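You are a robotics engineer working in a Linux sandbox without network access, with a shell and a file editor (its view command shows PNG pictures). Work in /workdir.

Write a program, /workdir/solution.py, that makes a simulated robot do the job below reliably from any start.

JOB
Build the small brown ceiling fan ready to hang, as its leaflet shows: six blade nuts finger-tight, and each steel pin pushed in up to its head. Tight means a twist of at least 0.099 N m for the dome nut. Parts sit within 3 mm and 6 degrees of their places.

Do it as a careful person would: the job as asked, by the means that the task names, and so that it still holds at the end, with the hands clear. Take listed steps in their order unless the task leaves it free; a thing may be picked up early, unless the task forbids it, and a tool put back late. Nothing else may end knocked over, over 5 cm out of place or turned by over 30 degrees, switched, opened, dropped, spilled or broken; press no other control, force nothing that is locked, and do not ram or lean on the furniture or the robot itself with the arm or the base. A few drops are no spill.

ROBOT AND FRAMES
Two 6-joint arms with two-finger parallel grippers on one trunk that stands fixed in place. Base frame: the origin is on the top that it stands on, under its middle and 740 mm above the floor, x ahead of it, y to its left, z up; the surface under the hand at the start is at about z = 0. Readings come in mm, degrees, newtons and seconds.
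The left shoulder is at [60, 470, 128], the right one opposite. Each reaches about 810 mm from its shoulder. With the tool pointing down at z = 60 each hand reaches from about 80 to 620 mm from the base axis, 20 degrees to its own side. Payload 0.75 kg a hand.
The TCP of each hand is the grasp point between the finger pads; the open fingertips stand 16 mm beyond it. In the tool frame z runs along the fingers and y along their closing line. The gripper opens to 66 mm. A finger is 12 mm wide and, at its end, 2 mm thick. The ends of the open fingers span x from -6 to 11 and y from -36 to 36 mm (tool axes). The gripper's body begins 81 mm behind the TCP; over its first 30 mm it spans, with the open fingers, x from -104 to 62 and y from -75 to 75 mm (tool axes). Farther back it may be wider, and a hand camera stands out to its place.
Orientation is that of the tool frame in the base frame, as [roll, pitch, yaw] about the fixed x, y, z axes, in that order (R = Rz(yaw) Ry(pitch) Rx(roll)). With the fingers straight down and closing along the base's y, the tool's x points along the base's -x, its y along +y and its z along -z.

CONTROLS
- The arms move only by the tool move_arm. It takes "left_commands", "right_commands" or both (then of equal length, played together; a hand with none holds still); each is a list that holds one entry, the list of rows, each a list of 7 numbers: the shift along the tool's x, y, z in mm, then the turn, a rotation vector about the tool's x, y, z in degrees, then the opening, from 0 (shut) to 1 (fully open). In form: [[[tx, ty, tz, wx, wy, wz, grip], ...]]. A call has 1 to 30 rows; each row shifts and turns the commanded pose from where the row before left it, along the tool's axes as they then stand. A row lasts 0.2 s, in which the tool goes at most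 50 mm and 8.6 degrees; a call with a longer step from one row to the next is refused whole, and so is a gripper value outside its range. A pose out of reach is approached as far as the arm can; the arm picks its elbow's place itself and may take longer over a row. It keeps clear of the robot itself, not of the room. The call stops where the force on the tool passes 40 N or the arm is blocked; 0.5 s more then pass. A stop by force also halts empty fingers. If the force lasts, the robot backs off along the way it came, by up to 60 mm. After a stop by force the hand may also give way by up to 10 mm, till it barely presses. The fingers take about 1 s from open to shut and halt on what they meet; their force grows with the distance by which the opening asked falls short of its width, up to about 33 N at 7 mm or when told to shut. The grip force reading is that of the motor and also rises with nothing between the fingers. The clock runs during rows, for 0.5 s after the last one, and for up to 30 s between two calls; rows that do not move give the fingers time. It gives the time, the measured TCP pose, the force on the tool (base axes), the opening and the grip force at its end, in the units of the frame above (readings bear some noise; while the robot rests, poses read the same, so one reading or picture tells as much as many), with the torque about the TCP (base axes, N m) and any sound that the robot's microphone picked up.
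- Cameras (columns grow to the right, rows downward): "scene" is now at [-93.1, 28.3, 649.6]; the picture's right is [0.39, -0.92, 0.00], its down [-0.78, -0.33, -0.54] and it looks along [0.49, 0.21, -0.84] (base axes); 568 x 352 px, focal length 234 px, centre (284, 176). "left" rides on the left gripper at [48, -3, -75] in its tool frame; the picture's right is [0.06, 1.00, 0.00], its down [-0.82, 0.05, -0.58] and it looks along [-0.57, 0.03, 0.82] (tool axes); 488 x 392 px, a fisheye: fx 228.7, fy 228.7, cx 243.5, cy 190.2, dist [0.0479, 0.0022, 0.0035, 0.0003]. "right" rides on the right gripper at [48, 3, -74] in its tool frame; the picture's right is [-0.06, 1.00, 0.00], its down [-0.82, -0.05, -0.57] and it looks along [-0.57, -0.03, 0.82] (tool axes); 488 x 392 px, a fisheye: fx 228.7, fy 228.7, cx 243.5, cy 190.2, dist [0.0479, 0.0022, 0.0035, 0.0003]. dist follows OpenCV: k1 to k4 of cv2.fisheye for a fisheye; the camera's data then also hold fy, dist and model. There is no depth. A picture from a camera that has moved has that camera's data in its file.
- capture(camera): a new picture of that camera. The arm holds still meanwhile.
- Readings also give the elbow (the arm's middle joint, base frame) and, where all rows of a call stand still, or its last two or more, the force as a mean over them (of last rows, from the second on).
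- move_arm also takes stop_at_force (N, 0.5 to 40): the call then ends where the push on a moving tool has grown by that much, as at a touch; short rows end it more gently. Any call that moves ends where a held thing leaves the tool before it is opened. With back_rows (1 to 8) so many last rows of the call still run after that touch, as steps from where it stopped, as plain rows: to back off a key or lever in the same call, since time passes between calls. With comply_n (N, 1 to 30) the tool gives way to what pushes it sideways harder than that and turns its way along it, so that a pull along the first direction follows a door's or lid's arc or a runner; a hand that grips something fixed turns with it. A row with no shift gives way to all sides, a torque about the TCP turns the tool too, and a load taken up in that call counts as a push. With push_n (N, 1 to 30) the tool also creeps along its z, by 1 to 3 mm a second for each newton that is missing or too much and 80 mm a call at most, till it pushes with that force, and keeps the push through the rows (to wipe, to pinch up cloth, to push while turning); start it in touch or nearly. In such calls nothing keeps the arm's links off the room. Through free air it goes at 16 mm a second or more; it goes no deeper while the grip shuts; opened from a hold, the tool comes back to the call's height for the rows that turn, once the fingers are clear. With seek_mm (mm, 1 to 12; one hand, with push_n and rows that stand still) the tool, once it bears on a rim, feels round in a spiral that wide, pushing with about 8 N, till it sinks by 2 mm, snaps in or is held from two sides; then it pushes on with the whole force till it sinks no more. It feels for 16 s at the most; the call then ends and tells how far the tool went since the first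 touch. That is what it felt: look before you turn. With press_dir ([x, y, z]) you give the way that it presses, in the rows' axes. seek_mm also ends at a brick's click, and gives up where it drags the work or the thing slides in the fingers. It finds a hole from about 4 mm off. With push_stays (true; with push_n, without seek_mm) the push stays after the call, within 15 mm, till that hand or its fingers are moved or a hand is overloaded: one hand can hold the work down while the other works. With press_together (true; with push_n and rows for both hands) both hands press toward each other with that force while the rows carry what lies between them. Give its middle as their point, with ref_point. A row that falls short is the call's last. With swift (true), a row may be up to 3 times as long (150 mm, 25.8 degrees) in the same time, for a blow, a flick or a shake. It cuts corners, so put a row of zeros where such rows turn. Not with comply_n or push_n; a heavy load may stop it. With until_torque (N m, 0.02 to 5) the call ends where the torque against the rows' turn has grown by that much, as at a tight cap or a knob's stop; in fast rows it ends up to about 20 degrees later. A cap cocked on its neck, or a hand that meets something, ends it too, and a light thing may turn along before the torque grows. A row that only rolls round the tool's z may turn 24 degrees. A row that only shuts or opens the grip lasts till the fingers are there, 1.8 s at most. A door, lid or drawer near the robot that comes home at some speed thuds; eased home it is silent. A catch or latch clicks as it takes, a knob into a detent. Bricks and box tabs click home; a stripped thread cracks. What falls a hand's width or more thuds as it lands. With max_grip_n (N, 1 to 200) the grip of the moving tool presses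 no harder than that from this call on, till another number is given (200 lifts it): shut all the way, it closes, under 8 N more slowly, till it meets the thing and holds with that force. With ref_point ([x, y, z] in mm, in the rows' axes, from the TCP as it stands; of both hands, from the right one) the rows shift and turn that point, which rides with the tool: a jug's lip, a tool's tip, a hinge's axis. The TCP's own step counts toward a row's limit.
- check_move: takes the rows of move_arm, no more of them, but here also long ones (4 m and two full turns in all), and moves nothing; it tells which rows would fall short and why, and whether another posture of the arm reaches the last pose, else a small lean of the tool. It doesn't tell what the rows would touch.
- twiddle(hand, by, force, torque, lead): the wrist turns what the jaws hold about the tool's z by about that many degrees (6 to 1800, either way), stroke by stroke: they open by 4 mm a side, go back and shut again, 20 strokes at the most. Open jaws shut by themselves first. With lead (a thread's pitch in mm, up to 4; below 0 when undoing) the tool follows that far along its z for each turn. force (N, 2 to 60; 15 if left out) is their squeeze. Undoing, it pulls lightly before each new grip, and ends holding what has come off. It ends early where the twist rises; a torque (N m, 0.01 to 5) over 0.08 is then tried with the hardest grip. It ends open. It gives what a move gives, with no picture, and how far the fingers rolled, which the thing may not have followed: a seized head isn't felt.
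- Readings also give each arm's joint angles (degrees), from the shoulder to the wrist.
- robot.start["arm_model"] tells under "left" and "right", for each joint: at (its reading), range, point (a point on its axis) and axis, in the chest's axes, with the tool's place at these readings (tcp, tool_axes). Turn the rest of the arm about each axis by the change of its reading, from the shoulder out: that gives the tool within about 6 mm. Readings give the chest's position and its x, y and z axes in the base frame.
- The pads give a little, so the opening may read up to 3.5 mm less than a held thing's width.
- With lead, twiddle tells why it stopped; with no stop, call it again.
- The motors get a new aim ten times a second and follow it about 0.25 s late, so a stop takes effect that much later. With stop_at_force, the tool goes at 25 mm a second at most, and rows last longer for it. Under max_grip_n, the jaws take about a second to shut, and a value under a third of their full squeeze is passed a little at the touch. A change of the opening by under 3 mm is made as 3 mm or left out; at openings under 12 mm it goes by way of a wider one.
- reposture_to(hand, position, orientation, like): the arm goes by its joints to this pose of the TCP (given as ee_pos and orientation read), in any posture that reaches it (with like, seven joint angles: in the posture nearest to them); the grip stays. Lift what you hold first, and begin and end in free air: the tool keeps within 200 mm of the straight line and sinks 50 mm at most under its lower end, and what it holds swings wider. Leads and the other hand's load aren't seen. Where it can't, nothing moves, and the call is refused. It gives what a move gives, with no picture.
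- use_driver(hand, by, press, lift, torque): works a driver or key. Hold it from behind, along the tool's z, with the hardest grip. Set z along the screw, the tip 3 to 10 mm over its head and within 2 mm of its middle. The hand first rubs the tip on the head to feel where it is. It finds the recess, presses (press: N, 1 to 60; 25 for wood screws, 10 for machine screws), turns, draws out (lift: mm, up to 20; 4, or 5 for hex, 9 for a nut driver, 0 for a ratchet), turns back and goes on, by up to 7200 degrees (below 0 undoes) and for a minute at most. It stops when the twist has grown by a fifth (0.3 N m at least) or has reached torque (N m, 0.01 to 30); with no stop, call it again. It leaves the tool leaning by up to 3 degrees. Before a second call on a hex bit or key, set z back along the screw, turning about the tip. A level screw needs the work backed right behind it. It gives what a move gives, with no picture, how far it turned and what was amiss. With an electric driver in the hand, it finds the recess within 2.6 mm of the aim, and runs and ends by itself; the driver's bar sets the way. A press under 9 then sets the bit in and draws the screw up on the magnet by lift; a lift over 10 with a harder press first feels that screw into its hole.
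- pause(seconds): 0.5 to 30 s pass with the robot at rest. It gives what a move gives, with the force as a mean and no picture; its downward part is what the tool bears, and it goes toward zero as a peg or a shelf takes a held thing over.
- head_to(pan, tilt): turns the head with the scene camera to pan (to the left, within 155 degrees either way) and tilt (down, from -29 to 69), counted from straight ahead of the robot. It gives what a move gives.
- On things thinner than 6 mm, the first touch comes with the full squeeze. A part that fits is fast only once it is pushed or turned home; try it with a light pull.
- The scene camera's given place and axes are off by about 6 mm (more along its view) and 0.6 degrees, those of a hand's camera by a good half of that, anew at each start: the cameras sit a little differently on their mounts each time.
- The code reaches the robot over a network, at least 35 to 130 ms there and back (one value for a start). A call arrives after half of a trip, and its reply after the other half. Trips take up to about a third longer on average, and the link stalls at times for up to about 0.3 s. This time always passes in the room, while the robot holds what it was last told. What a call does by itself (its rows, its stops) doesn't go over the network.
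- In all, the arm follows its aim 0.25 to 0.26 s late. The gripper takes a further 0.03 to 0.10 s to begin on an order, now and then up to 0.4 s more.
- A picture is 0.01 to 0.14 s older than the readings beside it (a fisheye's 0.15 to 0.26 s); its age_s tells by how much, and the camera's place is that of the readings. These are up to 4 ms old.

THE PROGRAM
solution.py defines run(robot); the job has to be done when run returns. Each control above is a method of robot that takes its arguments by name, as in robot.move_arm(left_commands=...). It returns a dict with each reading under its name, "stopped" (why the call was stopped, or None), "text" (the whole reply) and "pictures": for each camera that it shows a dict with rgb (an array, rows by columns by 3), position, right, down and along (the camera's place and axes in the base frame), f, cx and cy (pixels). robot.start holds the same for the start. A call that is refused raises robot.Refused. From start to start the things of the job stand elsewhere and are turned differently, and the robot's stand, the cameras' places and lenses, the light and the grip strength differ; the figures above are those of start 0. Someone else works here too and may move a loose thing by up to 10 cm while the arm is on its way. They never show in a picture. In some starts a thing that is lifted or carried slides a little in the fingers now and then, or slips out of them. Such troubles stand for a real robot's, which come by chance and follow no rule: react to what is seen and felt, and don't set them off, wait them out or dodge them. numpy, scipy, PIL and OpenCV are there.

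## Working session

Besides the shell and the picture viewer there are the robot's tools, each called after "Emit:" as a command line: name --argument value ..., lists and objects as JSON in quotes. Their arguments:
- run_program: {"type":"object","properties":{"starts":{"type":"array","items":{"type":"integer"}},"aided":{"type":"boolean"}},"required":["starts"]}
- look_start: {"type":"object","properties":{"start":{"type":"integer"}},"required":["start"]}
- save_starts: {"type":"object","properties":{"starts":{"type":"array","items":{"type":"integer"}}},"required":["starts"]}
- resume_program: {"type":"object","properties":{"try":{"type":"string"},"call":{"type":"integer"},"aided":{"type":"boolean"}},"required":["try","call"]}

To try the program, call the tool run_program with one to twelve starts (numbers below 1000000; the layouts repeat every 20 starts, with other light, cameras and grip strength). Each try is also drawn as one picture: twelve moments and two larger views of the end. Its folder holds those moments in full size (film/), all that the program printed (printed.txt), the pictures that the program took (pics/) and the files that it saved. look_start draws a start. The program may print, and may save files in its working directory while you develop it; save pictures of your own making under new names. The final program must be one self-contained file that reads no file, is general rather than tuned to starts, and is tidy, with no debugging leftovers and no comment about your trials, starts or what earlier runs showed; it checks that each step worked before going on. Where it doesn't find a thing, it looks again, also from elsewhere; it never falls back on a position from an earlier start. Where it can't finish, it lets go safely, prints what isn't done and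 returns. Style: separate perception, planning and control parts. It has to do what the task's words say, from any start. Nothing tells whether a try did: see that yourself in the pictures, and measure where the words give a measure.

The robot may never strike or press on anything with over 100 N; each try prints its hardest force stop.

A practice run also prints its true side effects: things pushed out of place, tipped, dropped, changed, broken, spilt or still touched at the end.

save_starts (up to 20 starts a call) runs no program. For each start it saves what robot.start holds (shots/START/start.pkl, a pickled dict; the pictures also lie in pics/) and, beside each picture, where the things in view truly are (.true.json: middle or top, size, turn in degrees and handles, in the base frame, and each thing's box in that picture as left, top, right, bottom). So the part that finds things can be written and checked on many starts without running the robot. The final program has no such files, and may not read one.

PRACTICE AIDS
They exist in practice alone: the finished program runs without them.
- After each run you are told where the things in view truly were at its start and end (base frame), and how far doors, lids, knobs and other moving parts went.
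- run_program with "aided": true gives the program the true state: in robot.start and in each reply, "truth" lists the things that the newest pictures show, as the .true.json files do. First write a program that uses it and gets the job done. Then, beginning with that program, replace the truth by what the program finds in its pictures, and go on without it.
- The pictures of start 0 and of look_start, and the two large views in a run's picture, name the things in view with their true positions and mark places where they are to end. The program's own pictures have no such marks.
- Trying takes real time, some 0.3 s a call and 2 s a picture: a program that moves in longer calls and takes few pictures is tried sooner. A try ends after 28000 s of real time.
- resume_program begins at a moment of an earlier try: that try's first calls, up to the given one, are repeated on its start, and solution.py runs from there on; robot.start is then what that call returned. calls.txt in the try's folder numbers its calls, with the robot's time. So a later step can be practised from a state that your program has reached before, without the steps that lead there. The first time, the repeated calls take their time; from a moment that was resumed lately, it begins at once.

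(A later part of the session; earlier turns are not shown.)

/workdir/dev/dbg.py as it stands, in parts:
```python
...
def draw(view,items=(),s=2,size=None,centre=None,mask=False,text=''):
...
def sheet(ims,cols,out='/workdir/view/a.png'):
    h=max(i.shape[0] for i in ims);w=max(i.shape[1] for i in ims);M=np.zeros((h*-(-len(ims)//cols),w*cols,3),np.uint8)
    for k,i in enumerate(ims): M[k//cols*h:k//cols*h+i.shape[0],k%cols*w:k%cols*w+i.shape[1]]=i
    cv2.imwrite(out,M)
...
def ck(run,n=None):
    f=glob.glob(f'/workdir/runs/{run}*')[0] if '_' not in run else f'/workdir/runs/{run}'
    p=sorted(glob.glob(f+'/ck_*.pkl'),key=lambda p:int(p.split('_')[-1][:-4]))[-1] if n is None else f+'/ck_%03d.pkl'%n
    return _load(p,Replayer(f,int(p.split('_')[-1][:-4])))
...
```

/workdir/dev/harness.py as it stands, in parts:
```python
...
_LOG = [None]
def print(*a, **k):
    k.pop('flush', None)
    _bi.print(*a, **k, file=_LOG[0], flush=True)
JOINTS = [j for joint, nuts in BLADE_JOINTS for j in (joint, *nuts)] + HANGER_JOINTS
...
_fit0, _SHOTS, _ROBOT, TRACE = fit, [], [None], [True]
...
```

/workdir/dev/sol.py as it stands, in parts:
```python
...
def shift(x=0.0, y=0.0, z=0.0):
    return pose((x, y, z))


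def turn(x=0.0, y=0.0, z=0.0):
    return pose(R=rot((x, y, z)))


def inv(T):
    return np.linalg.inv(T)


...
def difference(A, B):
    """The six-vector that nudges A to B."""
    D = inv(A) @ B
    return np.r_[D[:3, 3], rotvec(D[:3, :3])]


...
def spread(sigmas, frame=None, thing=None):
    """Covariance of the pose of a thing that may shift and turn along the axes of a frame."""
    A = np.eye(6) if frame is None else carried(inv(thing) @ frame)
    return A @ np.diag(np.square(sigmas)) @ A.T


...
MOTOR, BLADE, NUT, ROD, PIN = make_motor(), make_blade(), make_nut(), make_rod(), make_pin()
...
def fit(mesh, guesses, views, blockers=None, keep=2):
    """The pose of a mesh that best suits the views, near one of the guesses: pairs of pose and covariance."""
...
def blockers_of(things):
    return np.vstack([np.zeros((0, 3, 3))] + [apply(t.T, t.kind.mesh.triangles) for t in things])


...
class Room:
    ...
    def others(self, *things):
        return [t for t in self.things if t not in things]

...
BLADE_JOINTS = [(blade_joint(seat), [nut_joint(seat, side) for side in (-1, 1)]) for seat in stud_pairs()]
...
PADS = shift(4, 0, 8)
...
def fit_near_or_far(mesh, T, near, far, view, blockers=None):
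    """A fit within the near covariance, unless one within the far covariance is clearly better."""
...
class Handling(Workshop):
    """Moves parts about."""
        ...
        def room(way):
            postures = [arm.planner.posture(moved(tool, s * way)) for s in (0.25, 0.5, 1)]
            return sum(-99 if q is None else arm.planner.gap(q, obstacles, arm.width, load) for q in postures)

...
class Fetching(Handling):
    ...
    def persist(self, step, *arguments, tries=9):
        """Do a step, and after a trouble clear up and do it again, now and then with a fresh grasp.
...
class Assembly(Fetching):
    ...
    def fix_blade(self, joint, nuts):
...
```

```bash
cd /workdir; export OPENBLAS_NUM_THREADS=1; cat dev/x_full.py; ls runs/035_start70/ck* runs/034_start61/ck* | tr '\n' ' '; L=$(grep -n "#56[0-9] see_held" runs/035_start70/log.txt | head -1 | cut -d: -f1); sed -n "$((L-8)),$((L+42))p" runs/035_start70/log.txt | cut -c1-150; cat src/h_control.py
```

```text
LIMIT = 3300
DROPS = {}
def _inject(job, drops):
    take0 = Assembly.take
    def take(self, arm, thing, stance):
        take0(self, arm, thing, stance)
        if not thing.fitted and thing.kind in drops and stance.grasp.mounts:
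            drops.remove(thing.kind)
            tilt = {NUT: 35, SHACKLE: 35, CUP: 35, REEL: 0, PIN: 0, ROD: 0}.get(thing.kind, 0)
            for t in (tilt, -tilt, 0):
                goal = moved(arm.tool @ turn(y=t), (-22 * (thing.kind is ROD), 0, 12 * (t != 0)))
                q = arm.planner.posture(goal)
                if q is not None and arm.planner.gap(q, self.room.obstacles([thing]), arm.width, arm.hold.skin) > 0: break
            arm.line(goal, touching=True); arm.open_to(arm.width + 14); self.robot.pause(seconds=1.5)
            print('DROPPED', thing.kind.name); raise Trouble('dropped on purpose')
    Assembly.take = take
def experiment(R, job):
    n = int(_os.getcwd().split('start')[-1])
    job = Assembly(R)
    if n not in DROPS:
        survey0 = Assembly.choose_berth
        Assembly.choose_berth = lambda s: (survey0(s), checkpoint(s, 'surveyed'))
        job.build()
    else:
        job.survey(); job.choose_berth(); checkpoint(job, 'surveyed')
        drops = list(DROPS[n]); _inject(job, drops)
        if NUT in drops:
            for joint, nuts in BLADE_JOINTS[:2]: job.fix_blade(joint, nuts)
        else:
            job.open_joints = []
            for joint in HANGER_JOINTS: job.persist(job.mount, joint, tries=5)
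            job.persist(job.check_pins, HANGER_JOINTS[-3], HANGER_JOINTS[-1], tries=3)
    job.finish(); print('FINISHED'); truth(job, None, 60)
runs/034_start61/ck_044.pkl runs/034_start61/ck_1003.pkl runs/034_start61/ck_1030.pkl runs/034_start61/ck_107.pkl runs/034_start61/ck_1101.pkl runs/034_start61/ck_1131.pkl runs/034_start61/ck_1182.pkl runs/034_start61/ck_1217.pkl runs/034_start61/ck_1277.pkl runs/034_start61/ck_1281.pkl runs/034_start61/ck_205.pkl runs/034_start61/ck_392.pkl runs/034_start61/ck_407.pkl runs/034_start61/ck_456.pkl runs/034_start61/ck_526.pkl runs/034_start61/ck_592.pkl runs/034_start61/ck_607.pkl runs/034_start61/ck_700.pkl runs/034_start61/ck_769.pkl runs/034_start61/ck_868.pkl runs/034_start61/ck_883.pkl runs/034_start61/ck_922.pkl runs/034_start61/ck_974.pkl runs/035_start70/ck_042.pkl runs/035_start70/ck_070.pkl runs/035_start70/ck_1049.pkl runs/035_start70/ck_1090.pkl runs/035_start70/ck_1140.pkl runs/035_start70/ck_1144.pkl runs/035_start70/ck_144.pkl runs/035_start70/ck_219.pkl runs/035_start70/ck_239.pkl runs/035_start70/ck_297.pkl runs/035_start70/ck_368.pkl runs/035_start70/ck_469.pkl runs/035_start70/ck_489.pkl runs/035_start70/ck_598.pkl runs/035_start70/ck_683.pkl runs/035_start70/ck_769.pkl runs/035_start70/ck_789.pkl runs/035_start70/ck_827.pkl runs/035_start70/ck_882.pkl runs/035_start70/ck_909.pkl runs/035_start70/ck_938.pkl runs/035_start70/ck_966.pkl runs/035_start70/ck_993.pkl > search blade [240.58 -89.8    8.88]  @538
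detect blade (293,-94)m1.49
> confirm blade    @547
detect blade (293,-95)m1.52
> mount blade#6  @554
> take left blade(293,-95,8) lean19/h0  @554
   #556 see_loose s0.79 n679 c0.60  moved(tool axes) [-0.08  0.37  0.48  0.06  0.16  0.2 ]
   settle 1 calls -> 0.44
   #563 see_held s0.79 n406 c0.65  moved(tool axes) [-0.11 -0.15 -0.28 -0.05  0.02  0.3 ]
   #563 see_held+far s0.79 n406 c0.65  moved(tool axes) [-0.11 -0.16 -0.29 -0.05  0.01  0.3 ]
   @563 held tool [232.14 -93.1   60.96] width 21.1 gripF 33.2 F [0.0, -0.8, -4.2] Tq [-0.17, -0.02, -0.06] bias [ 0.   -0.09 -0.12 -0.03  0.05  0.01]
     hold [-0.33 -0.13 -1.67 -0.05  0.05  0.3 ]
> insert left blade#6 motor(333,147,68)   @563
> align left blade#6 motor(333,147,68)   @563
   #568 see_held s0.13 n410 c0.09  moved(tool axes) [-0.23  0.02  0.27  0.03  0.71  0.05]
   #568 see_held+far s0.38 n529 c0.25  moved(tool axes) [ -9.76   0.27 -10.81   0.06 -11.93  -0.38]
   #568 see_fan s0.38 n42 c0.22  moved(tool axes) [-0.59 -0.07  0.54  0.01 -0.03  0.05]
   #568 see_fan+far s0.39 n40 c0.24  moved(tool axes) [-1.39  2.16  1.38 -0.45  0.01 -1.21]
   settle 3 calls -> 0.67
> advance left  [0. 0. 1.] 10.50  @573
< advance 11.54
   @574  tool [398.13 243.53 103.9 ] width 21.1 gripF 32.8 F [-0.8, -1.1, 2.4] Tq [0.3, 0.05, 0.16] bias [ 0.05  0.01 -0.22  0.15  0.06  0.29]
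   #575 see_held s0.16 n401 c0.12  moved(tool axes) [ 0.34 -0.02  0.28  0.03 -0.16 -0.05]
   #575 see_held+far s0.36 n482 c0.26  moved(tool axes) [-0.95 -0.41 -1.64 -0.19 11.34 -0.85]
> advance left  [0. 0. 1.] -2.50  @575
< advance 3.16
   @576  tool [397.69 242.16  95.87] width 21.1 gripF 33.1 F [-3.3, 0.9, 11.6] Tq [0.34, 0.26, 0.13] bias [ 0.05  0.01 -0.22  0.15  0.06  0.29]
   #577 see_held s0.14 n385 c0.09  moved(tool axes) [-0.46 -0.03 -0.15 -0.05 -0.93  0.01]
   #577 see_held+far s0.34 n474 c0.26  moved(tool axes) [-1.92 -0.22 -2.33  0.01  7.62 -0.95]
> set_right blade#6  @580
> inspect blade#6  @580
   #581 see_fan s0.78 n42 c0.42  moved(tool axes) [ 0.13  0.08 -0.35 -0.1   0.03 -0.19]
   #581 see_fan+far s0.78 n42 c0.42  moved(tool axes) [ 0.13  0.26 -0.34 -0.13  0.03 -0.27]
> measure blade#6    @581
   #581 measure s0.30 n647 c0.11  moved(tool axes) [-7.68 -0.7   4.65  0.09 12.5  -0.05]
   #581 measure+far s0.29 n642 c0.22  moved(tool axes) [-1.05  0.26 -9.9   1.23 -4.86 -0.19]
   #584 see_fan s0.67 n292 c0.50  moved(tool axes) [-0.56 -0.03  0.67 -0.03  0.07  0.01]
   #584 see_fan+far s0.66 n293 c0.50  moved(tool axes) [-0.57 -0.04  0.69 -0.03  0.08  0.02]
> measure blade#6    @584
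   #584 measure s0.19 n385 c0.07  moved(tool axes) [-3.38  0.87 -0.92  2.21  1.18  0.04]
   #584 measure+far s0.32 n379 c0.31  moved(tool axes) [-0.3   5.39 -8.52  4.56 -6.44 -7.57]
   #586 see_fan s0.72 n400 c0.48  moved(tool axes) [-0.2  -0.02  0.15 -0.    0.07  0.16]
   #586 see_fan+far s0.72 n399 c0.48  moved(tool axes) [-0.2  -0.    0.13  0.    0.06  0.16]
> measure blade#6    @586
   #586 measure s0.45 n233 c0.22  moved(tool axes) [  6.9    5.64 -10.88   5.11 -12.69  -2.96]
   #586 measure+far s0.91 n247 c0.28  moved(tool axes) [  8.61   6.22 -16.01   5.7  -16.48  -3.57]
< measure [ 0.74  0.13 13.84 -0.4  17.79  0.12]
< inspect [ 0.74  0.13 13.84 -0.4  17.79  0.12]
> reseat blade#6 [ 0.74  0.13 13.84 -0.4  17.79  0.12]  @586
> take left blade(432,293,60) lean17/h56  @586
   settle 1 calls -> 0.27


# ======================================================================================
# Control of one arm
# ======================================================================================

class Arm:
    """Moves an arm by its calibrated pose, and takes its pictures.

    Weight and friction hold each joint until its aim is some way ahead of it. The arm keeps that lead in its commands,
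    on the side toward which the joint is to go. What its model lacks, as under a load, it learns as a bias.
    """

    FRICTION, FRICTION_PER_NM = np.array([0.14, 0.22, 0.42, 0.15, 0.21, 0.18]), np.array([0, 0.06, 0, 0, 0, 0])
    SAG, SAG_PER_NM = np.array([0, 0.18, 0, 0, 0, 0]), np.array([0, 0.09, 0.1, 0.6, 0.33, 0])
    SCATTER, WRIST_STIFFNESS = 0.14, 0.135

    def __init__(self, robot, side):
        self.robot, self.side = robot, side
        self.chain = Chain(robot.start, side)
        picture = robot.start["pictures"][side]
        self.calibration = Calibration(self.chain, inv(read_pose(robot.start, side)) @ given_pose(picture))
        self.planner = Planner(self.calibration)
        self.tint = View(picture, given_pose(picture)).table_colour()
        self.grip = 1.0
        self.carry(None)
        self.note(robot.start)
        self.guess_aim()
        self.home = self.q.copy()

    def carry(self, hold):
        self.hold, self.bias = hold, np.zeros(6)
        self.doubt = np.full(6, 0.1 if hold is None else 0.5 if hold.thing.kind is ROD else 0.15) ** 2

    def note(self, reply):
        self.reply = reply
        joints = self.chain.angles(reply[self.side + "_joint angles"])
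        self.q = self.chain.solve(read_pose(reply, self.side), joints)
        if self.q is None:
            self.q = joints
        self.width = reply[self.side + "_gripper_width"]

    @property
    def tool(self):
        return self.calibration.tool(self.q)

    @property
    def at_home(self):
        return np.abs(self.q - self.home).max() < 5

    def lead(self, q, sides=0):
        loads = self.chain.loads(q)
        friction = self.FRICTION + self.FRICTION_PER_NM * np.abs(loads)
        return sides * friction - self.SAG - self.SAG_PER_NM * loads + self.bias

    def guess_aim(self):
        """The robot has set the aim itself, to where the arm was."""
        self.aim, self.sure = self.q + np.clip(0, self.lead(self.q, -1), self.lead(self.q, 1)), False

    def fix_aim(self):
        """Give the guessed aim as a pose, so that the steps of later rows add to a known one."""
        T = self.chain.tool(self.aim)
        angles = Rotation.from_matrix(T[:3, :3]).as_euler("xyz", degrees=True)
        with contextlib.suppress(self.robot.Refused):
            self.note(self.robot.reposture_to(hand=self.side, position=T[:3, 3].tolist(), orientation=angles.tolist(),
                                              like=self.chain.readings(self.aim)))
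            self.sure = not self.reply["stopped"]

    def view_of(self, picture, q, width):
        tool = self.calibration.tool(q)
        view = View(picture, tool @ self.calibration.mount(), self.tint)
        view.mask_fingers(tool, width)
        view.shot = picture, q, width
        return view

    def look(self):
        return self.view_of(self.robot.capture(camera=self.side)["pictures"][self.side], self.q, self.width)

    def send(self, aims, rest=2, **options):
        """Command the aims in turn, one row each; tells whether the arm was stopped on the way."""
        rows, ends, last = [], [], self.chain.tool(self.aim)
        for aim in list(aims) + [aims[-1] if len(aims) else self.aim] * rest:
            goal = self.chain.tool(aim)
            step = difference(last, goal)
            n = int(max(np.linalg.norm(step[:3]) / 48, np.linalg.norm(step[3:]) / 8.4)) + 1
            parts = [blend(last, goal, k / n) for k in range(n + 1)]
            rows += [[*map(float, difference(a, b)), float(self.grip)] for a, b in zip(parts, parts[1:])]
            ends += [aim] * n
            last = goal
        for k in range(0, len(rows), 30):
            self.note(self.robot.move_arm(**{self.side + "_commands": [rows[k:k + 30]]}, **options))
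            self.aim = ends[k:k + 30][-1]
            if "meet the robot" in self.reply["text"]:
                self.planner.declined.append(self.aim)
            if self.reply["stopped"] or any("out of reach" in key for key in self.reply):
                self.guess_aim()
                return True
        return False

    def follow(self, path, rest=1, touching=False, **options):
        """Go through postures. Unless the hand may be touching something, a stop is a trouble."""
        path = np.vstack([self.q, path])
        spans = np.ptp(path, axis=0)
        due, sides, aims = path[0], np.zeros(6), []
        for q in path[1:]:
            moving = (np.abs(q - due) > 0.02) & (spans > 0.12)
            sides = np.where(moving, np.sign(q - due), sides)
            if not aims:
                aims.append(due + self.lead(due, sides))
            due = np.where(moving, q, due)
            aims.append(due + self.lead(due, sides))
        stopped = self.send(aims, rest, **options)
        if stopped and not touching:
            raise Trouble(f"the {self.side} arm was stopped: {self.reply['stopped'] or 'out of reach'}")
        if not touching:
            self.learn(due - self.q, spans)
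        return stopped

    def learn(self, short, spans):
        """Adjust the bias of the joints that moved by how far they fell short."""
        moved_, noise = spans > 0.25, (1.2 * self.SCATTER) ** 2
        self.doubt = self.doubt + 0.02 ** 2 + min(0.002 * spans.max(), 0.1) ** 2
        self.doubt = np.where(moved_, np.maximum(self.doubt, short ** 2 / 6 - noise), self.doubt)
        gain = moved_ * self.doubt / (self.doubt + noise)
        self.bias, self.doubt = np.clip(self.bias + gain * short, -1.5, 1.5), (1 - gain) * self.doubt

    def travel(self, route):
        if not self.sure:
            self.fix_aim()
        for a, b in zip(route, route[1:]):
            tools = [self.chain.tool(q) for q in np.linspace(a, b, 9)]
            steps = np.array([difference(A, B) for A, B in zip(tools, tools[1:])])
            rows = 8 * max(np.linalg.norm(steps[:, :3], axis=1).max() / 40,
                           np.linalg.norm(steps[:, 3:], axis=1).max() / 7.8)
            self.follow([a + (b - a) * s for s in eased(rows)], rest=1 if b is route[-1] else 0)

    def postures(self, goal, step):
        start, q, path = self.tool, self.q, []
        for s in eased(max(distance(start, goal) / step, np.linalg.norm(difference(start, goal)[3:]) / 4)):
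            q = self.calibration.solve(blend(start, goal, s), q)
            if q is None:
                raise Trouble("a pose is out of reach")
            path.append(q)
        return path

    def line(self, goal, step=12.0, **options):
        return self.follow(self.postures(goal, step), **options)

    def settle(self, goal, point, away, within=0.5, slack=0.7, tries=7):
        """Bring a point that rides with the tool to its place, with some slack along the way away from it."""
        weights = np.diag([1, 1, 1, 0.8, 0.8, 0.5])
        weights[:3, :3] -= slack * np.outer(unit(away), unit(away))

        def miss(q):
            T = self.calibration.tool(q)
            return weights @ np.r_[apply(goal, point) - apply(T, point), rotvec(goal[:3, :3] @ T[:3, :3].T)]

        error = np.zeros(6)
        for k in range(tries):
            before, error = error, miss(self.q)
            off = np.linalg.norm(error[:3])
            if off < within * (1 + 0.15 * k) and np.linalg.norm(error[3:]) < 0.4 + within:
                break
            if k > 1 and off > 3.5 and before[:3] @ error[:3] > 3.5 ** 2:
                raise Trouble(f"the {self.side} hand is held back")
            J = np.array([(error - miss(self.q + step)) / 0.01 for step in 0.01 * np.eye(6)]).T
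            self.follow([self.q + self.cheapest_step(J, error)])
        return np.linalg.norm(miss(self.q)[:3])

    def cheapest_step(self, J, error):
        """The joints' step against an error. A joint stays put if its friction would add more error than it saves."""
        best = (np.inf, None)
        for chosen in list(itertools.product((False, True), repeat=6))[1:]:
            k, step = np.array(chosen), np.zeros(6)
            step[k] = np.linalg.solve(J[:, k].T @ J[:, k] + 0.01 * np.eye(k.sum()), J[:, k].T @ error)
            cost = ((error - J @ step) ** 2).sum() + ((J[:, k] * self.SCATTER) ** 2).sum()
            best = min(best, (cost, step), key=lambda pair: pair[0])
        return best[1]

    def relax(self):
        """Stop pressing: aim at where the arm is."""
        self.send([self.q + self.lead(self.q)], rest=0)

    def roll(self, angle, width=None, rate=24.0, rest=0, **options):
        """Turn the last joint alone, after setting the fingers. Tells whether it was stopped."""
        rows, n = [], int(abs(angle) / rate) + 1
        if width is not None:
            self.grip = width / FULL_OPENING
            rows.append([0.0] * 6 + [self.grip])
        rows += [[0.0] * 5 + [float(angle / n), self.grip]] * n + [[0.0] * 6 + [self.grip]] * rest
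        self.note(self.robot.move_arm(**{self.side + "_commands": [rows]}, **options))
        self.aim = self.aim + angle * np.eye(6)[5]
        if self.reply["stopped"]:
            self.guess_aim()
        return bool(self.reply["stopped"])

    @property
    def twist(self):
        """The torque with which the last joint drives, friction included, in N m."""
        return self.WRIST_STIFFNESS * (self.aim[5] - self.q[5])

    def open_to(self, width, **options):
        self.grip = float(np.clip(width / FULL_OPENING, 0, 1))
        self.send([], rest=1, **options)
        return self.width


def eased(rows):
    """Fractions of a way, one for each row, that start and end gently."""
    n = int(np.ceil(rows))
    speeds = np.ones(max(n, 1)) if n < 4 else np.r_[0.35, 0.7, np.ones(n - 2), 0.65, 0.3]
    return np.cumsum(speeds) / speeds.sum()
```

```bash
cd /workdir; export OPENBLAS_NUM_THREADS=1; cat > /tmp/rec.py <<'E'
exec(open('/workdir/dev/dbg.py').read())
import io,copy
CASES=[]
sh0=Handling.see_held
def sh(self,arm,view):
    h=arm.hold
    CASES.append((RUN,self.robot.n,h.thing.kind,arm.tool.copy(),h.T.copy(),h.C.copy(),h.pivot,view,blockers_of(self.room.others(h.thing)),h.grasp))
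    if self.robot.n>STOP: raise EOFError
    return sh0(self,arm,view)
Handling.see_held=sh
def swung(c,angles,zs):
    run,n,kind,tool,T,C,pivot,view,blockers,grasp=c
    near=C+spread([0.3,0.05,0.3,0.1,pivot,0.1],PADS,T); far=C+spread([3,0.3,4,0.5,2.5 if kind is PIN else 7,1],PADS,T)
    f=fit_near_or_far(kind.mesh,tool@T,near,far,view,blockers)
    t=time.time()
    o=fit(kind.mesh,[(tool@PADS@shift(z=z)@turn(y=a)@inv(PADS)@T,far) for z in zs for a in angles],[view],blockers,keep=3)
    sl=lambda r:difference(PADS,inv(tool)@r.T@grasp.T@PADS)
    _bi.print(run,n,kind.name,'old s%.2f sc%.2f n%d'%(f.support,f.score,f.count),sl(f),'| new s%.2f sc%.2f n%d'%(o.support,o.score,o.count),sl(o),'%.1fs'%(time.time()-t))
    return f,o
ims=[]
for RUN,n,STOP,j,lo in [('035_start74',354,406,3,395),('035_start70',489,577,6,560),('034_start61',1030,1075,13,0),('034_start62',None,0,14,0)]:
    if n is None: continue
    job=ck(RUN,n); _ROBOT[0]=job.robot; _LOG[0]=io.StringIO(); TRACE[0]=False
    for a in (job.left,job.right): a.planner.declined=getattr(a.planner,'declined',[])
    del CASES[:]
    try:
        if j<9: job.fix_blade(*BLADE_JOINTS[j//3]) if RUN.endswith('70') and 0 else (job.persist(job.check_blade,JOINTS[j-3]),job.fix_blade(*BLADE_JOINTS[j//3]))
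        else: job.persist(job.mount,JOINTS[j])
    except EOFError as e: _bi.print('end',e)
    for c in CASES:
        if c[1]>=lo:
            f,o=swung(c,range(-36,37,12),(0,8)); ims.append(draw(c[7],[(c[2].mesh,f.T,(0,0,255)),(c[2].mesh,o.T,(0,255,0))],s=1,text=c[1]))
sheet(ims[:12],4)
E
time python /tmp/rec.py
```

```text
end 
035_start74 399 blade old s0.63 sc0.49 n427 [ 2.02  0.36  7.9   0.14  2.32 -0.86] | new s0.85 sc0.67 n396 [ 2.36 -0.22 12.62  0.18  7.59 -0.4 ] 0.5s
035_start74 402 blade old s0.31 sc0.19 n399 [-1.24  0.72  0.18 -0.64  4.91 -0.42] | new s0.74 sc0.53 n531 [ 5.04  0.17 14.03 -0.02 34.22 -0.22] 0.5s
035_start74 406 blade old s0.37 sc0.31 n373 [ 1.04  0.41  2.09  0.19 11.3  -0.2 ] | new s0.74 sc0.58 n451 [ 4.34  0.01 13.66  0.29 27.36 -0.04] 0.5s
035_start74 479 blade old s0.76 sc0.61 n455 [-0.33 -0.22 -2.48 -0.14 -0.13 -0.84] | new s0.76 sc0.61 n454 [-0.33 -0.22 -2.5  -0.13 -0.13 -0.85] 0.6s
end 
035_start70 563 blade old s0.79 sc0.63 n406 [-0.33 -0.13 -1.67 -0.05  0.05  0.3 ] | new s0.79 sc0.63 n406 [-0.33 -0.14 -1.68 -0.05  0.05  0.3 ] 0.5s
035_start70 568 blade old s0.38 sc0.26 n529 [ -8.33   0.1  -11.3   -0.03 -11.88  -0.06] | new s0.78 sc0.54 n574 [-1.1   0.08  6.22  0.2  25.38 -0.07] 0.7s
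035_start70 575 blade old s0.36 sc0.28 n482 [-3.12 -0.64 -4.13 -0.19 11.39 -0.57] | new s0.78 sc0.50 n561 [-1.28  0.08  6.13  0.   21.76 -0.59] 0.6s
035_start70 577 blade old s0.34 sc0.30 n474 [-3.48 -0.43 -4.6  -0.01  7.67 -0.66] | new s0.80 sc0.50 n545 [-1.42 -0.03  5.47  0.11 19.1  -0.51] 0.7s
035_start70 610 nut old s0.83 sc0.55 n59 [-0.99  0.16  3.02 -0.42 -0.68 -1.54] | new s0.87 sc0.55 n59 [-1.26  0.3   3.54 -0.75  0.02 -2.66] 0.1s
end 
034_start61 1039 cup canopy old s0.74 sc0.46 n396 [ 0.12  1.03 -2.98  0.37 -3.14  1.88] | new s0.75 sc0.47 n396 [ 0.2   1.08 -3.08  0.27 -3.14  1.79] 0.5s
034_start61 1042 cup canopy old s0.46 sc0.32 n446 [ 1.37  0.47  1.15  0.39 -8.28  1.37] | new s0.46 sc0.32 n446 [ 1.24  0.46  1.27  0.54 -8.3   1.51] 0.5s
034_start61 1044 cup canopy old s0.42 sc0.32 n449 [ 1.31  0.46  1.19  0.41 -8.37  1.34] | new s0.58 sc0.33 n428 [-0.62  0.26 -0.76  0.1  -5.68  2.86] 0.5s
034_start61 1050 cup canopy old s0.39 sc0.32 n446 [ 1.37  0.41  1.29  0.38 -8.31  1.32] | new s0.56 sc0.32 n428 [-0.75  0.22 -0.58  0.26 -5.68  3.03] 0.5s
034_start61 1052 cup canopy old s0.57 sc0.33 n428 [-0.58  0.21 -0.72  0.68 -5.96  1.58] | new s0.56 sc0.32 n427 [-0.38  0.22 -0.96  0.34 -5.97  1.31] 0.4s
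034_start61 1056 cup canopy old s0.45 sc0.32 n448 [ 1.49  0.2   1.59  0.39 -8.92  1.5 ] | new s0.45 sc0.32 n448 [ 1.49  0.2   1.59  0.39 -8.92  1.5 ] 0.5s
034_start61 1061 cup canopy old s0.43 sc0.31 n447 [ 1.29  0.03  1.79  0.69 -9.12  1.59] | new s0.42 sc0.32 n446 [ 1.35 -0.15  1.95  0.79 -9.1   1.52] 0.5s
034_start61 1065 cup canopy old s0.42 sc0.31 n449 [ 1.48  0.06  1.59  0.41 -9.15  1.45] | new s0.42 sc0.32 n448 [ 1.56 -0.09  1.65  0.36 -9.14  1.34] 0.5s
034_start61 1070 cup canopy old s0.42 sc0.31 n448 [ 1.46  0.01  1.69  0.55 -9.14  1.43] | new s0.44 sc0.33 n450 [ 1.51 -0.27  1.97  0.74 -9.12  1.33] 0.6s
034_start61 1072 cup canopy old s0.37 sc0.25 n443 [ 0.68  0.14  1.6   0.55 -9.98  1.22] | new s0.41 sc0.30 n444 [ 1.56 -0.24  1.85  0.85 -9.39  0.16] 0.5s
034_start61 1077 cup canopy old s0.44 sc0.30 n452 [ 1.35  0.01  2.08  0.43 -9.82  1.81] | new s0.43 sc0.32 n445 [  0.82  -0.04   2.4    0.59 -10.03   2.39] 0.5s
real	1m36.512s
user	1m32.549s
sys	0m0.675s
```

View /workdir/view/a.png

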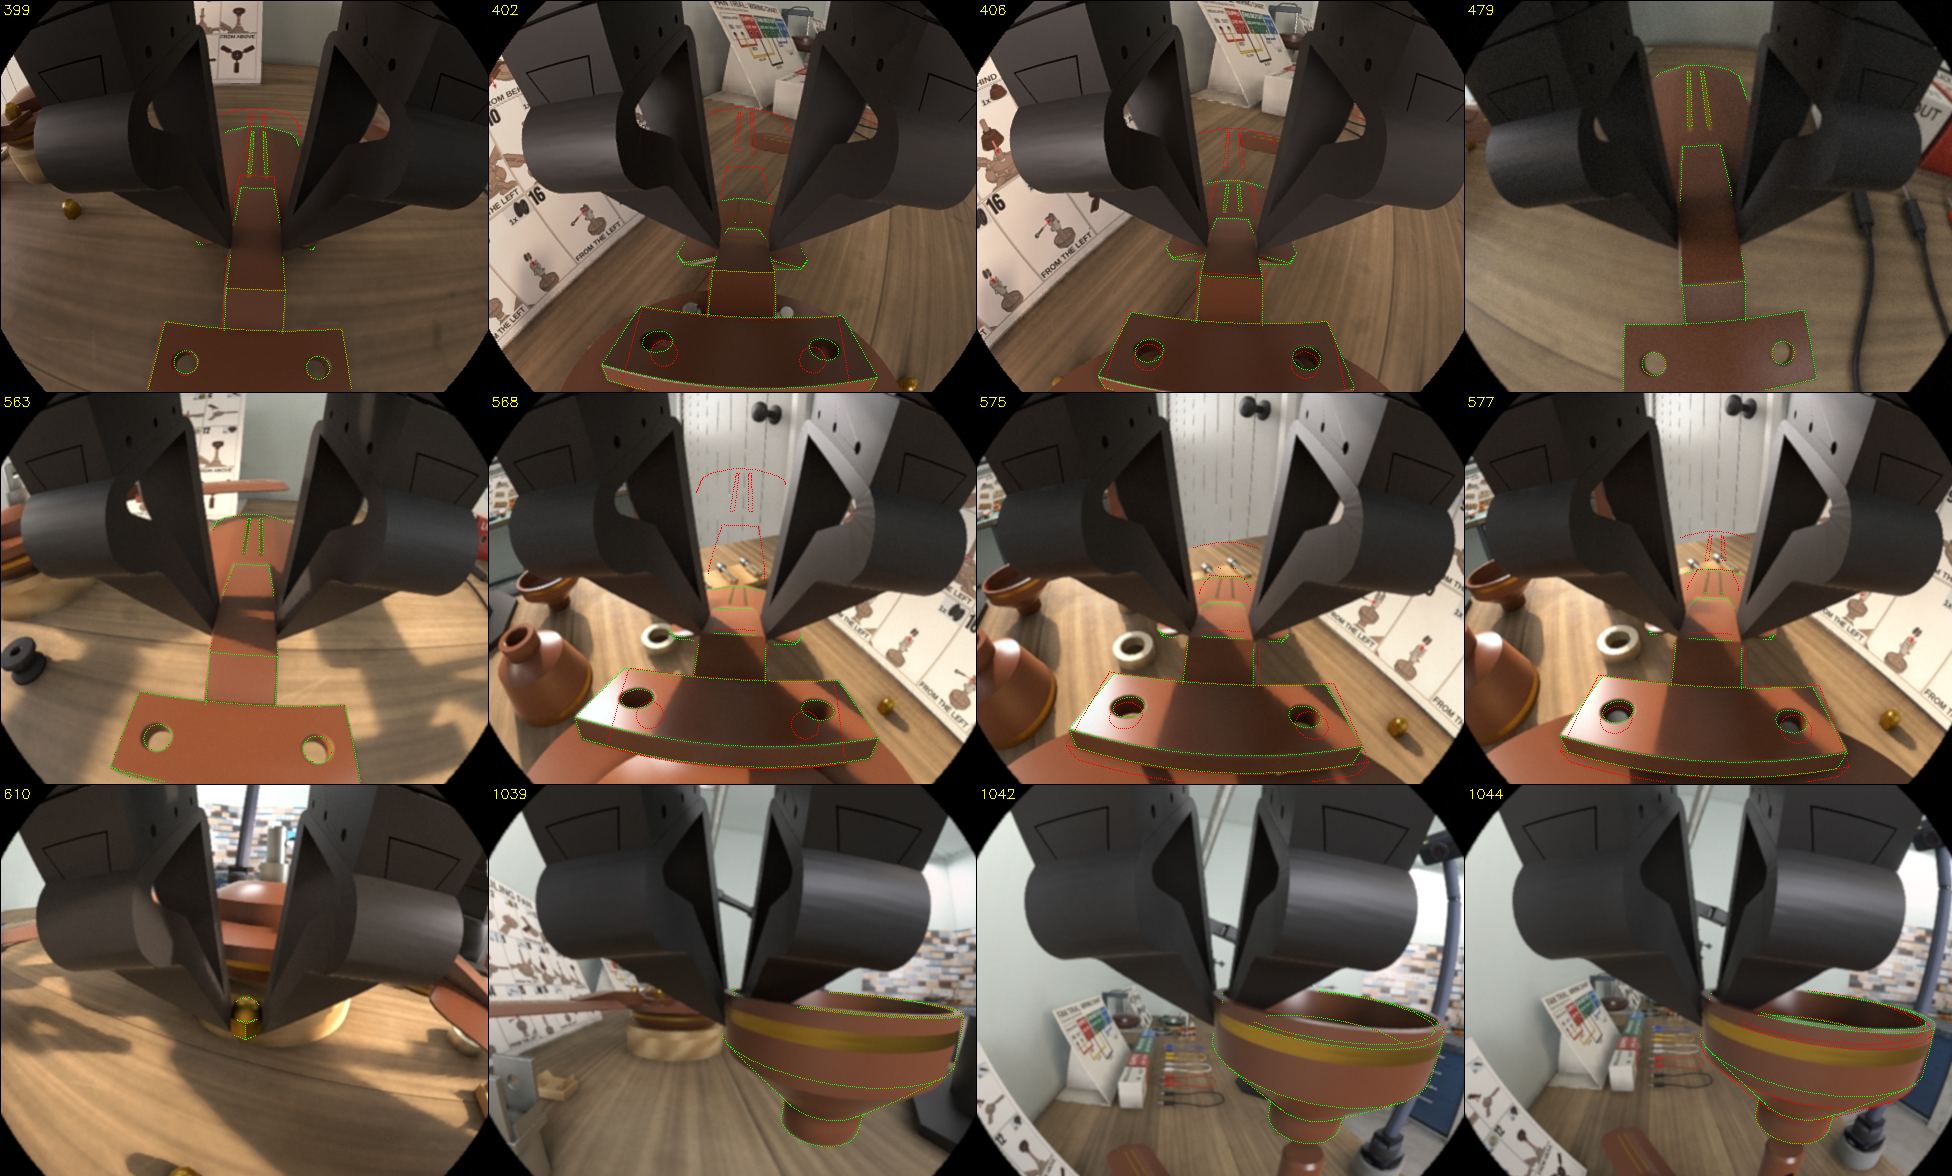

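```bash
cd /workdir; cat src/f_planning.py; sed -n 1,30p src/a_geometry.py
```

```text
# ======================================================================================
# Planning: free space and ways through it
# ======================================================================================

class Trouble(Exception):
    """A step cannot go on as it was planned."""


class Obstacles:
    """Convex lumps at their places, over the table."""

    def __init__(self, placed):
        self.planes = [lump.planes @ inv(T) for lump, T in placed]
        self.middles = np.array([apply(T, lump.middle) for lump, T in placed])
        self.radii = np.array([lump.radius for lump, _ in placed])

    def gap(self, points, margins, limit=30.0, table=True):
        """The least distance of the points, less their margins, to anything; at most limit."""
        least = min(limit, (points[:, 2] - margins).min()) if table else limit
        near = cdist(points, self.middles) - self.radii - margins[:, None] < least
        for k in np.nonzero(near.any(0))[0]:
            planes, chosen = self.planes[k], near[:, k]
            least = min(least, ((points[chosen] @ planes[:, :3].T + planes[:, 3]).max(1) - margins[chosen]).min())
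        return least

    def gap_to(self, thing):
        points = apply(thing.T, thing.kind.skin)
        return self.gap(points, np.zeros(len(points)), 500.0, table=False)


class Room:
    """All that is known to stand on the table."""

    def __init__(self, shoulders):
        self.things, self.holders, self.boards = [], [], []
        self.fixtures = [(Lump(drum((55, 0), (55, 110)), 100), np.eye(4)),
                         (Lump(drum((40, 110), (40, 700)), 100), np.eye(4))]
        for x, y, _ in shoulders:
            self.fixtures.append((Lump(drum((108, 0), (108, 145), (70, 175)), 100), shift(x, y)))

    def loose(self, kind=None):
        return [t for t in self.things if not t.fitted and kind in (None, t.kind)]

    def others(self, *things):
        return [t for t in self.things if t not in things]

    def obstacles(self, without=(), extra=()):
        return Obstacles(self.fixtures + self.boards + self.holders + lumps_of(self.others(*without)) + list(extra))


def finger_skin():
    corners = finger_corners(0, 1)
    return np.vstack([Lump(np.vstack([a, b]), spacing).skin
                      for a, b, spacing in zip(corners, corners[1:], (3.5, 6, 8, 10, 10))])


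FINGER_SKIN = finger_skin()
BODY_SKIN = np.vstack([Lump(points, 14).skin for points in HAND_BODY])


def hand_skin(width):
    """Points on the hand, and margins for them that grow with their distance from the fingertips."""
    finger = FINGER_SKIN + (0, width / 2, 0)
    points = np.vstack([finger, finger * (1, -1, 1), BODY_SKIN])
    return points, 0.6 + 0.045 * (FINGERTIP - points[:, 2])


class Planner:
    """Postures and routes of one arm. It shuns the postures near those that the robot has declined to take."""

    REACH = np.array([7.5, 7.5, 6.0, 3.5, 3.5, 3.0])

    def __init__(self, calibration):
        self.calibration, self.chain = calibration, calibration.chain
        self.limits = self.chain.limits + (6, -6)
        self.limits[2], self.limits[4, 0] = (24, 150), 14
        self.random, self.declined = np.random.default_rng(0), []

    def posture(self, T):
        q = self.calibration.solve(T)
        if q is None or (q < self.limits[:, 0]).any() or (q > self.limits[:, 1]).any():
            return None
        if any(self.length(q, other) < 70 for other in self.declined):
            return None
        return q if np.hypot(*(T[:2, 3] - self.chain.shoulder[:2])) > 160 else None

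    def strain(self, q):
        """A cost for postures near the joints' limits."""
        room = np.minimum(q - self.limits[:, 0], self.limits[:, 1] - q)
        return float((ramp(room, 25, 0) ** 2).sum())

    def gap(self, q, obstacles, width, load=None, table=True):
        """Free distance round the arm; load holds the points of what it carries, in the tool's axes."""
        frames = self.calibration.frames(q)
        shoulder, elbow, wrist = (frames[k][:3, 3] for k in (1, 2, 4))
        links = np.vstack([np.linspace(shoulder, elbow, 7)[4:], np.linspace(elbow, wrist, 9)])
        points, margins = hand_skin(width)
        if load is not None:
            points, margins = np.vstack([points, load]), np.r_[margins, np.zeros(len(load))]
        points, margins = np.vstack([apply(frames[-1], points), links]), np.r_[margins, np.full(len(links), 52)]
        return obstacles.gap(points, margins, table=table)

    def least_gap(self, poses, obstacles, width, load=None, floor=0.0):
        """The least distance to things along straight lines through the poses, or the first below the floor."""
        least, last = 30.0, None
        for A, B in zip(poses, poses[1:] or poses):
            for s in np.linspace(0, 1, int(distance(A, B) / 12) + 2):
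                q = self.posture(blend(A, B, s))
                if q is None or last is not None and np.abs(q - last).max() > 25:
                    return -99.0
                least, last = min(least, self.gap(q, obstacles, width, load, table=False)), q
                if least < floor:
                    return least
        return least

    def length(self, a, b):
        return np.linalg.norm((a - b) * self.REACH, axis=-1)

    def route(self, start, goal, obstacles, width, load=None, margin=16.0, widening=0.12):
        """Postures between which the arm can go straight in its joints."""
        ends = [(q, self.gap(q, obstacles, width, load) - 1) for q in (start, goal)]

        def free(a, b):
            n = int(self.length(a, b) / 12) + 2
            for k in self.random.permutation(n):
                q = a + (b - a) * k / (n - 1)
                needed = min([margin] + [gap + widening * self.length(q, end) for end, gap in ends])
                if self.gap(q, obstacles, width, load) < needed:
                    return False
            return True

        if free(start, goal):
            return [start, goal]
        trees = [[[start]], [[goal]]]
        for tree in trees:
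            tool = self.calibration.tool(tree[0][0])
            for way in (EZ, -tool[:3, 2], unit(EZ - tool[:3, 2])):
                q = self.posture(moved(tool, 70 * way))
                if q is not None and free(tree[0][0], q):
                    tree.append(tree[0] + [q])
        for first, last in itertools.product(*trees):
            if free(first[-1], last[-1]):
                return shortened(first + last[::-1], free)
        for k in range(400):
            tree, other = trees[k % 2], trees[1 - k % 2]
            scatter = min(0.4 + k / 60, 2.5) * np.array([14, 12, 14, 14, 16, 25])
            q = start + (goal - start) * self.random.random() + scatter * (self.random.normal(size=6) - np.eye(6)[1])
            q = np.clip(q, self.limits[:, 0], self.limits[:, 1])
            branch = min(tree, key=lambda path: self.length(path[-1], q))
            q = branch[-1] + (q - branch[-1]) * min(1.0, 300 / (self.length(branch[-1], q) + 1e-9))
            if self.posture(self.calibration.tool(q)) is None or not free(branch[-1], q):
                continue
            tree.append(branch + [q])
            meet = min(other, key=lambda path: self.length(path[-1], q))
            if free(q, meet[-1]):
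                return shortened((tree[-1] + meet[::-1])[::-1 if k % 2 else 1], free)
        if margin > 5:
            return self.route(start, goal, obstacles, width, load, margin / 2, widening / 2)
        raise Trouble("no free way for the arm")

    def vantages(self, target, reach, attitudes, obstacles, width=FULL_OPENING, load=None):
        """Those postures with the given yaws and leans from which the camera sees a target beyond the fingers."""
        for yaw, lean in attitudes:
            tool = pose(target, pointing(yaw, lean))
            q = self.posture(tool @ pose(-self.calibration.mount()[:3, 3] - reach * (rot(-15 * EY) @ EZ)))
            if q is not None and self.gap(q, obstacles, width, load) > 15:
                yield q


def shortened(path, free):
    result, i = [path[0]], 0
    while i < len(path) - 1:
        i = next(j for j in range(len(path) - 1, i, -1) if j == i + 1 or free(path[i], path[j]))
        result.append(path[i])
    return result
import contextlib
import itertools
from functools import lru_cache

import cv2
import numpy as np
from scipy.spatial import ConvexHull
from scipy.spatial.distance import cdist
from scipy.spatial.transform import Rotation

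# ======================================================================================
# Geometry: poses are 4 x 4 matrices, lengths are in mm and angles in degrees
# ======================================================================================

EY, EZ = np.eye(3)[1:]


def unit(v):
    v = np.asarray(v, float)
    return v / np.maximum(np.linalg.norm(v, axis=-1, keepdims=True), 1e-12)


def rot(vector):
    return Rotation.from_rotvec(np.array(vector, float), degrees=True).as_matrix()


def rotvec(R):
    return Rotation.from_matrix(R).as_rotvec(degrees=True)
```

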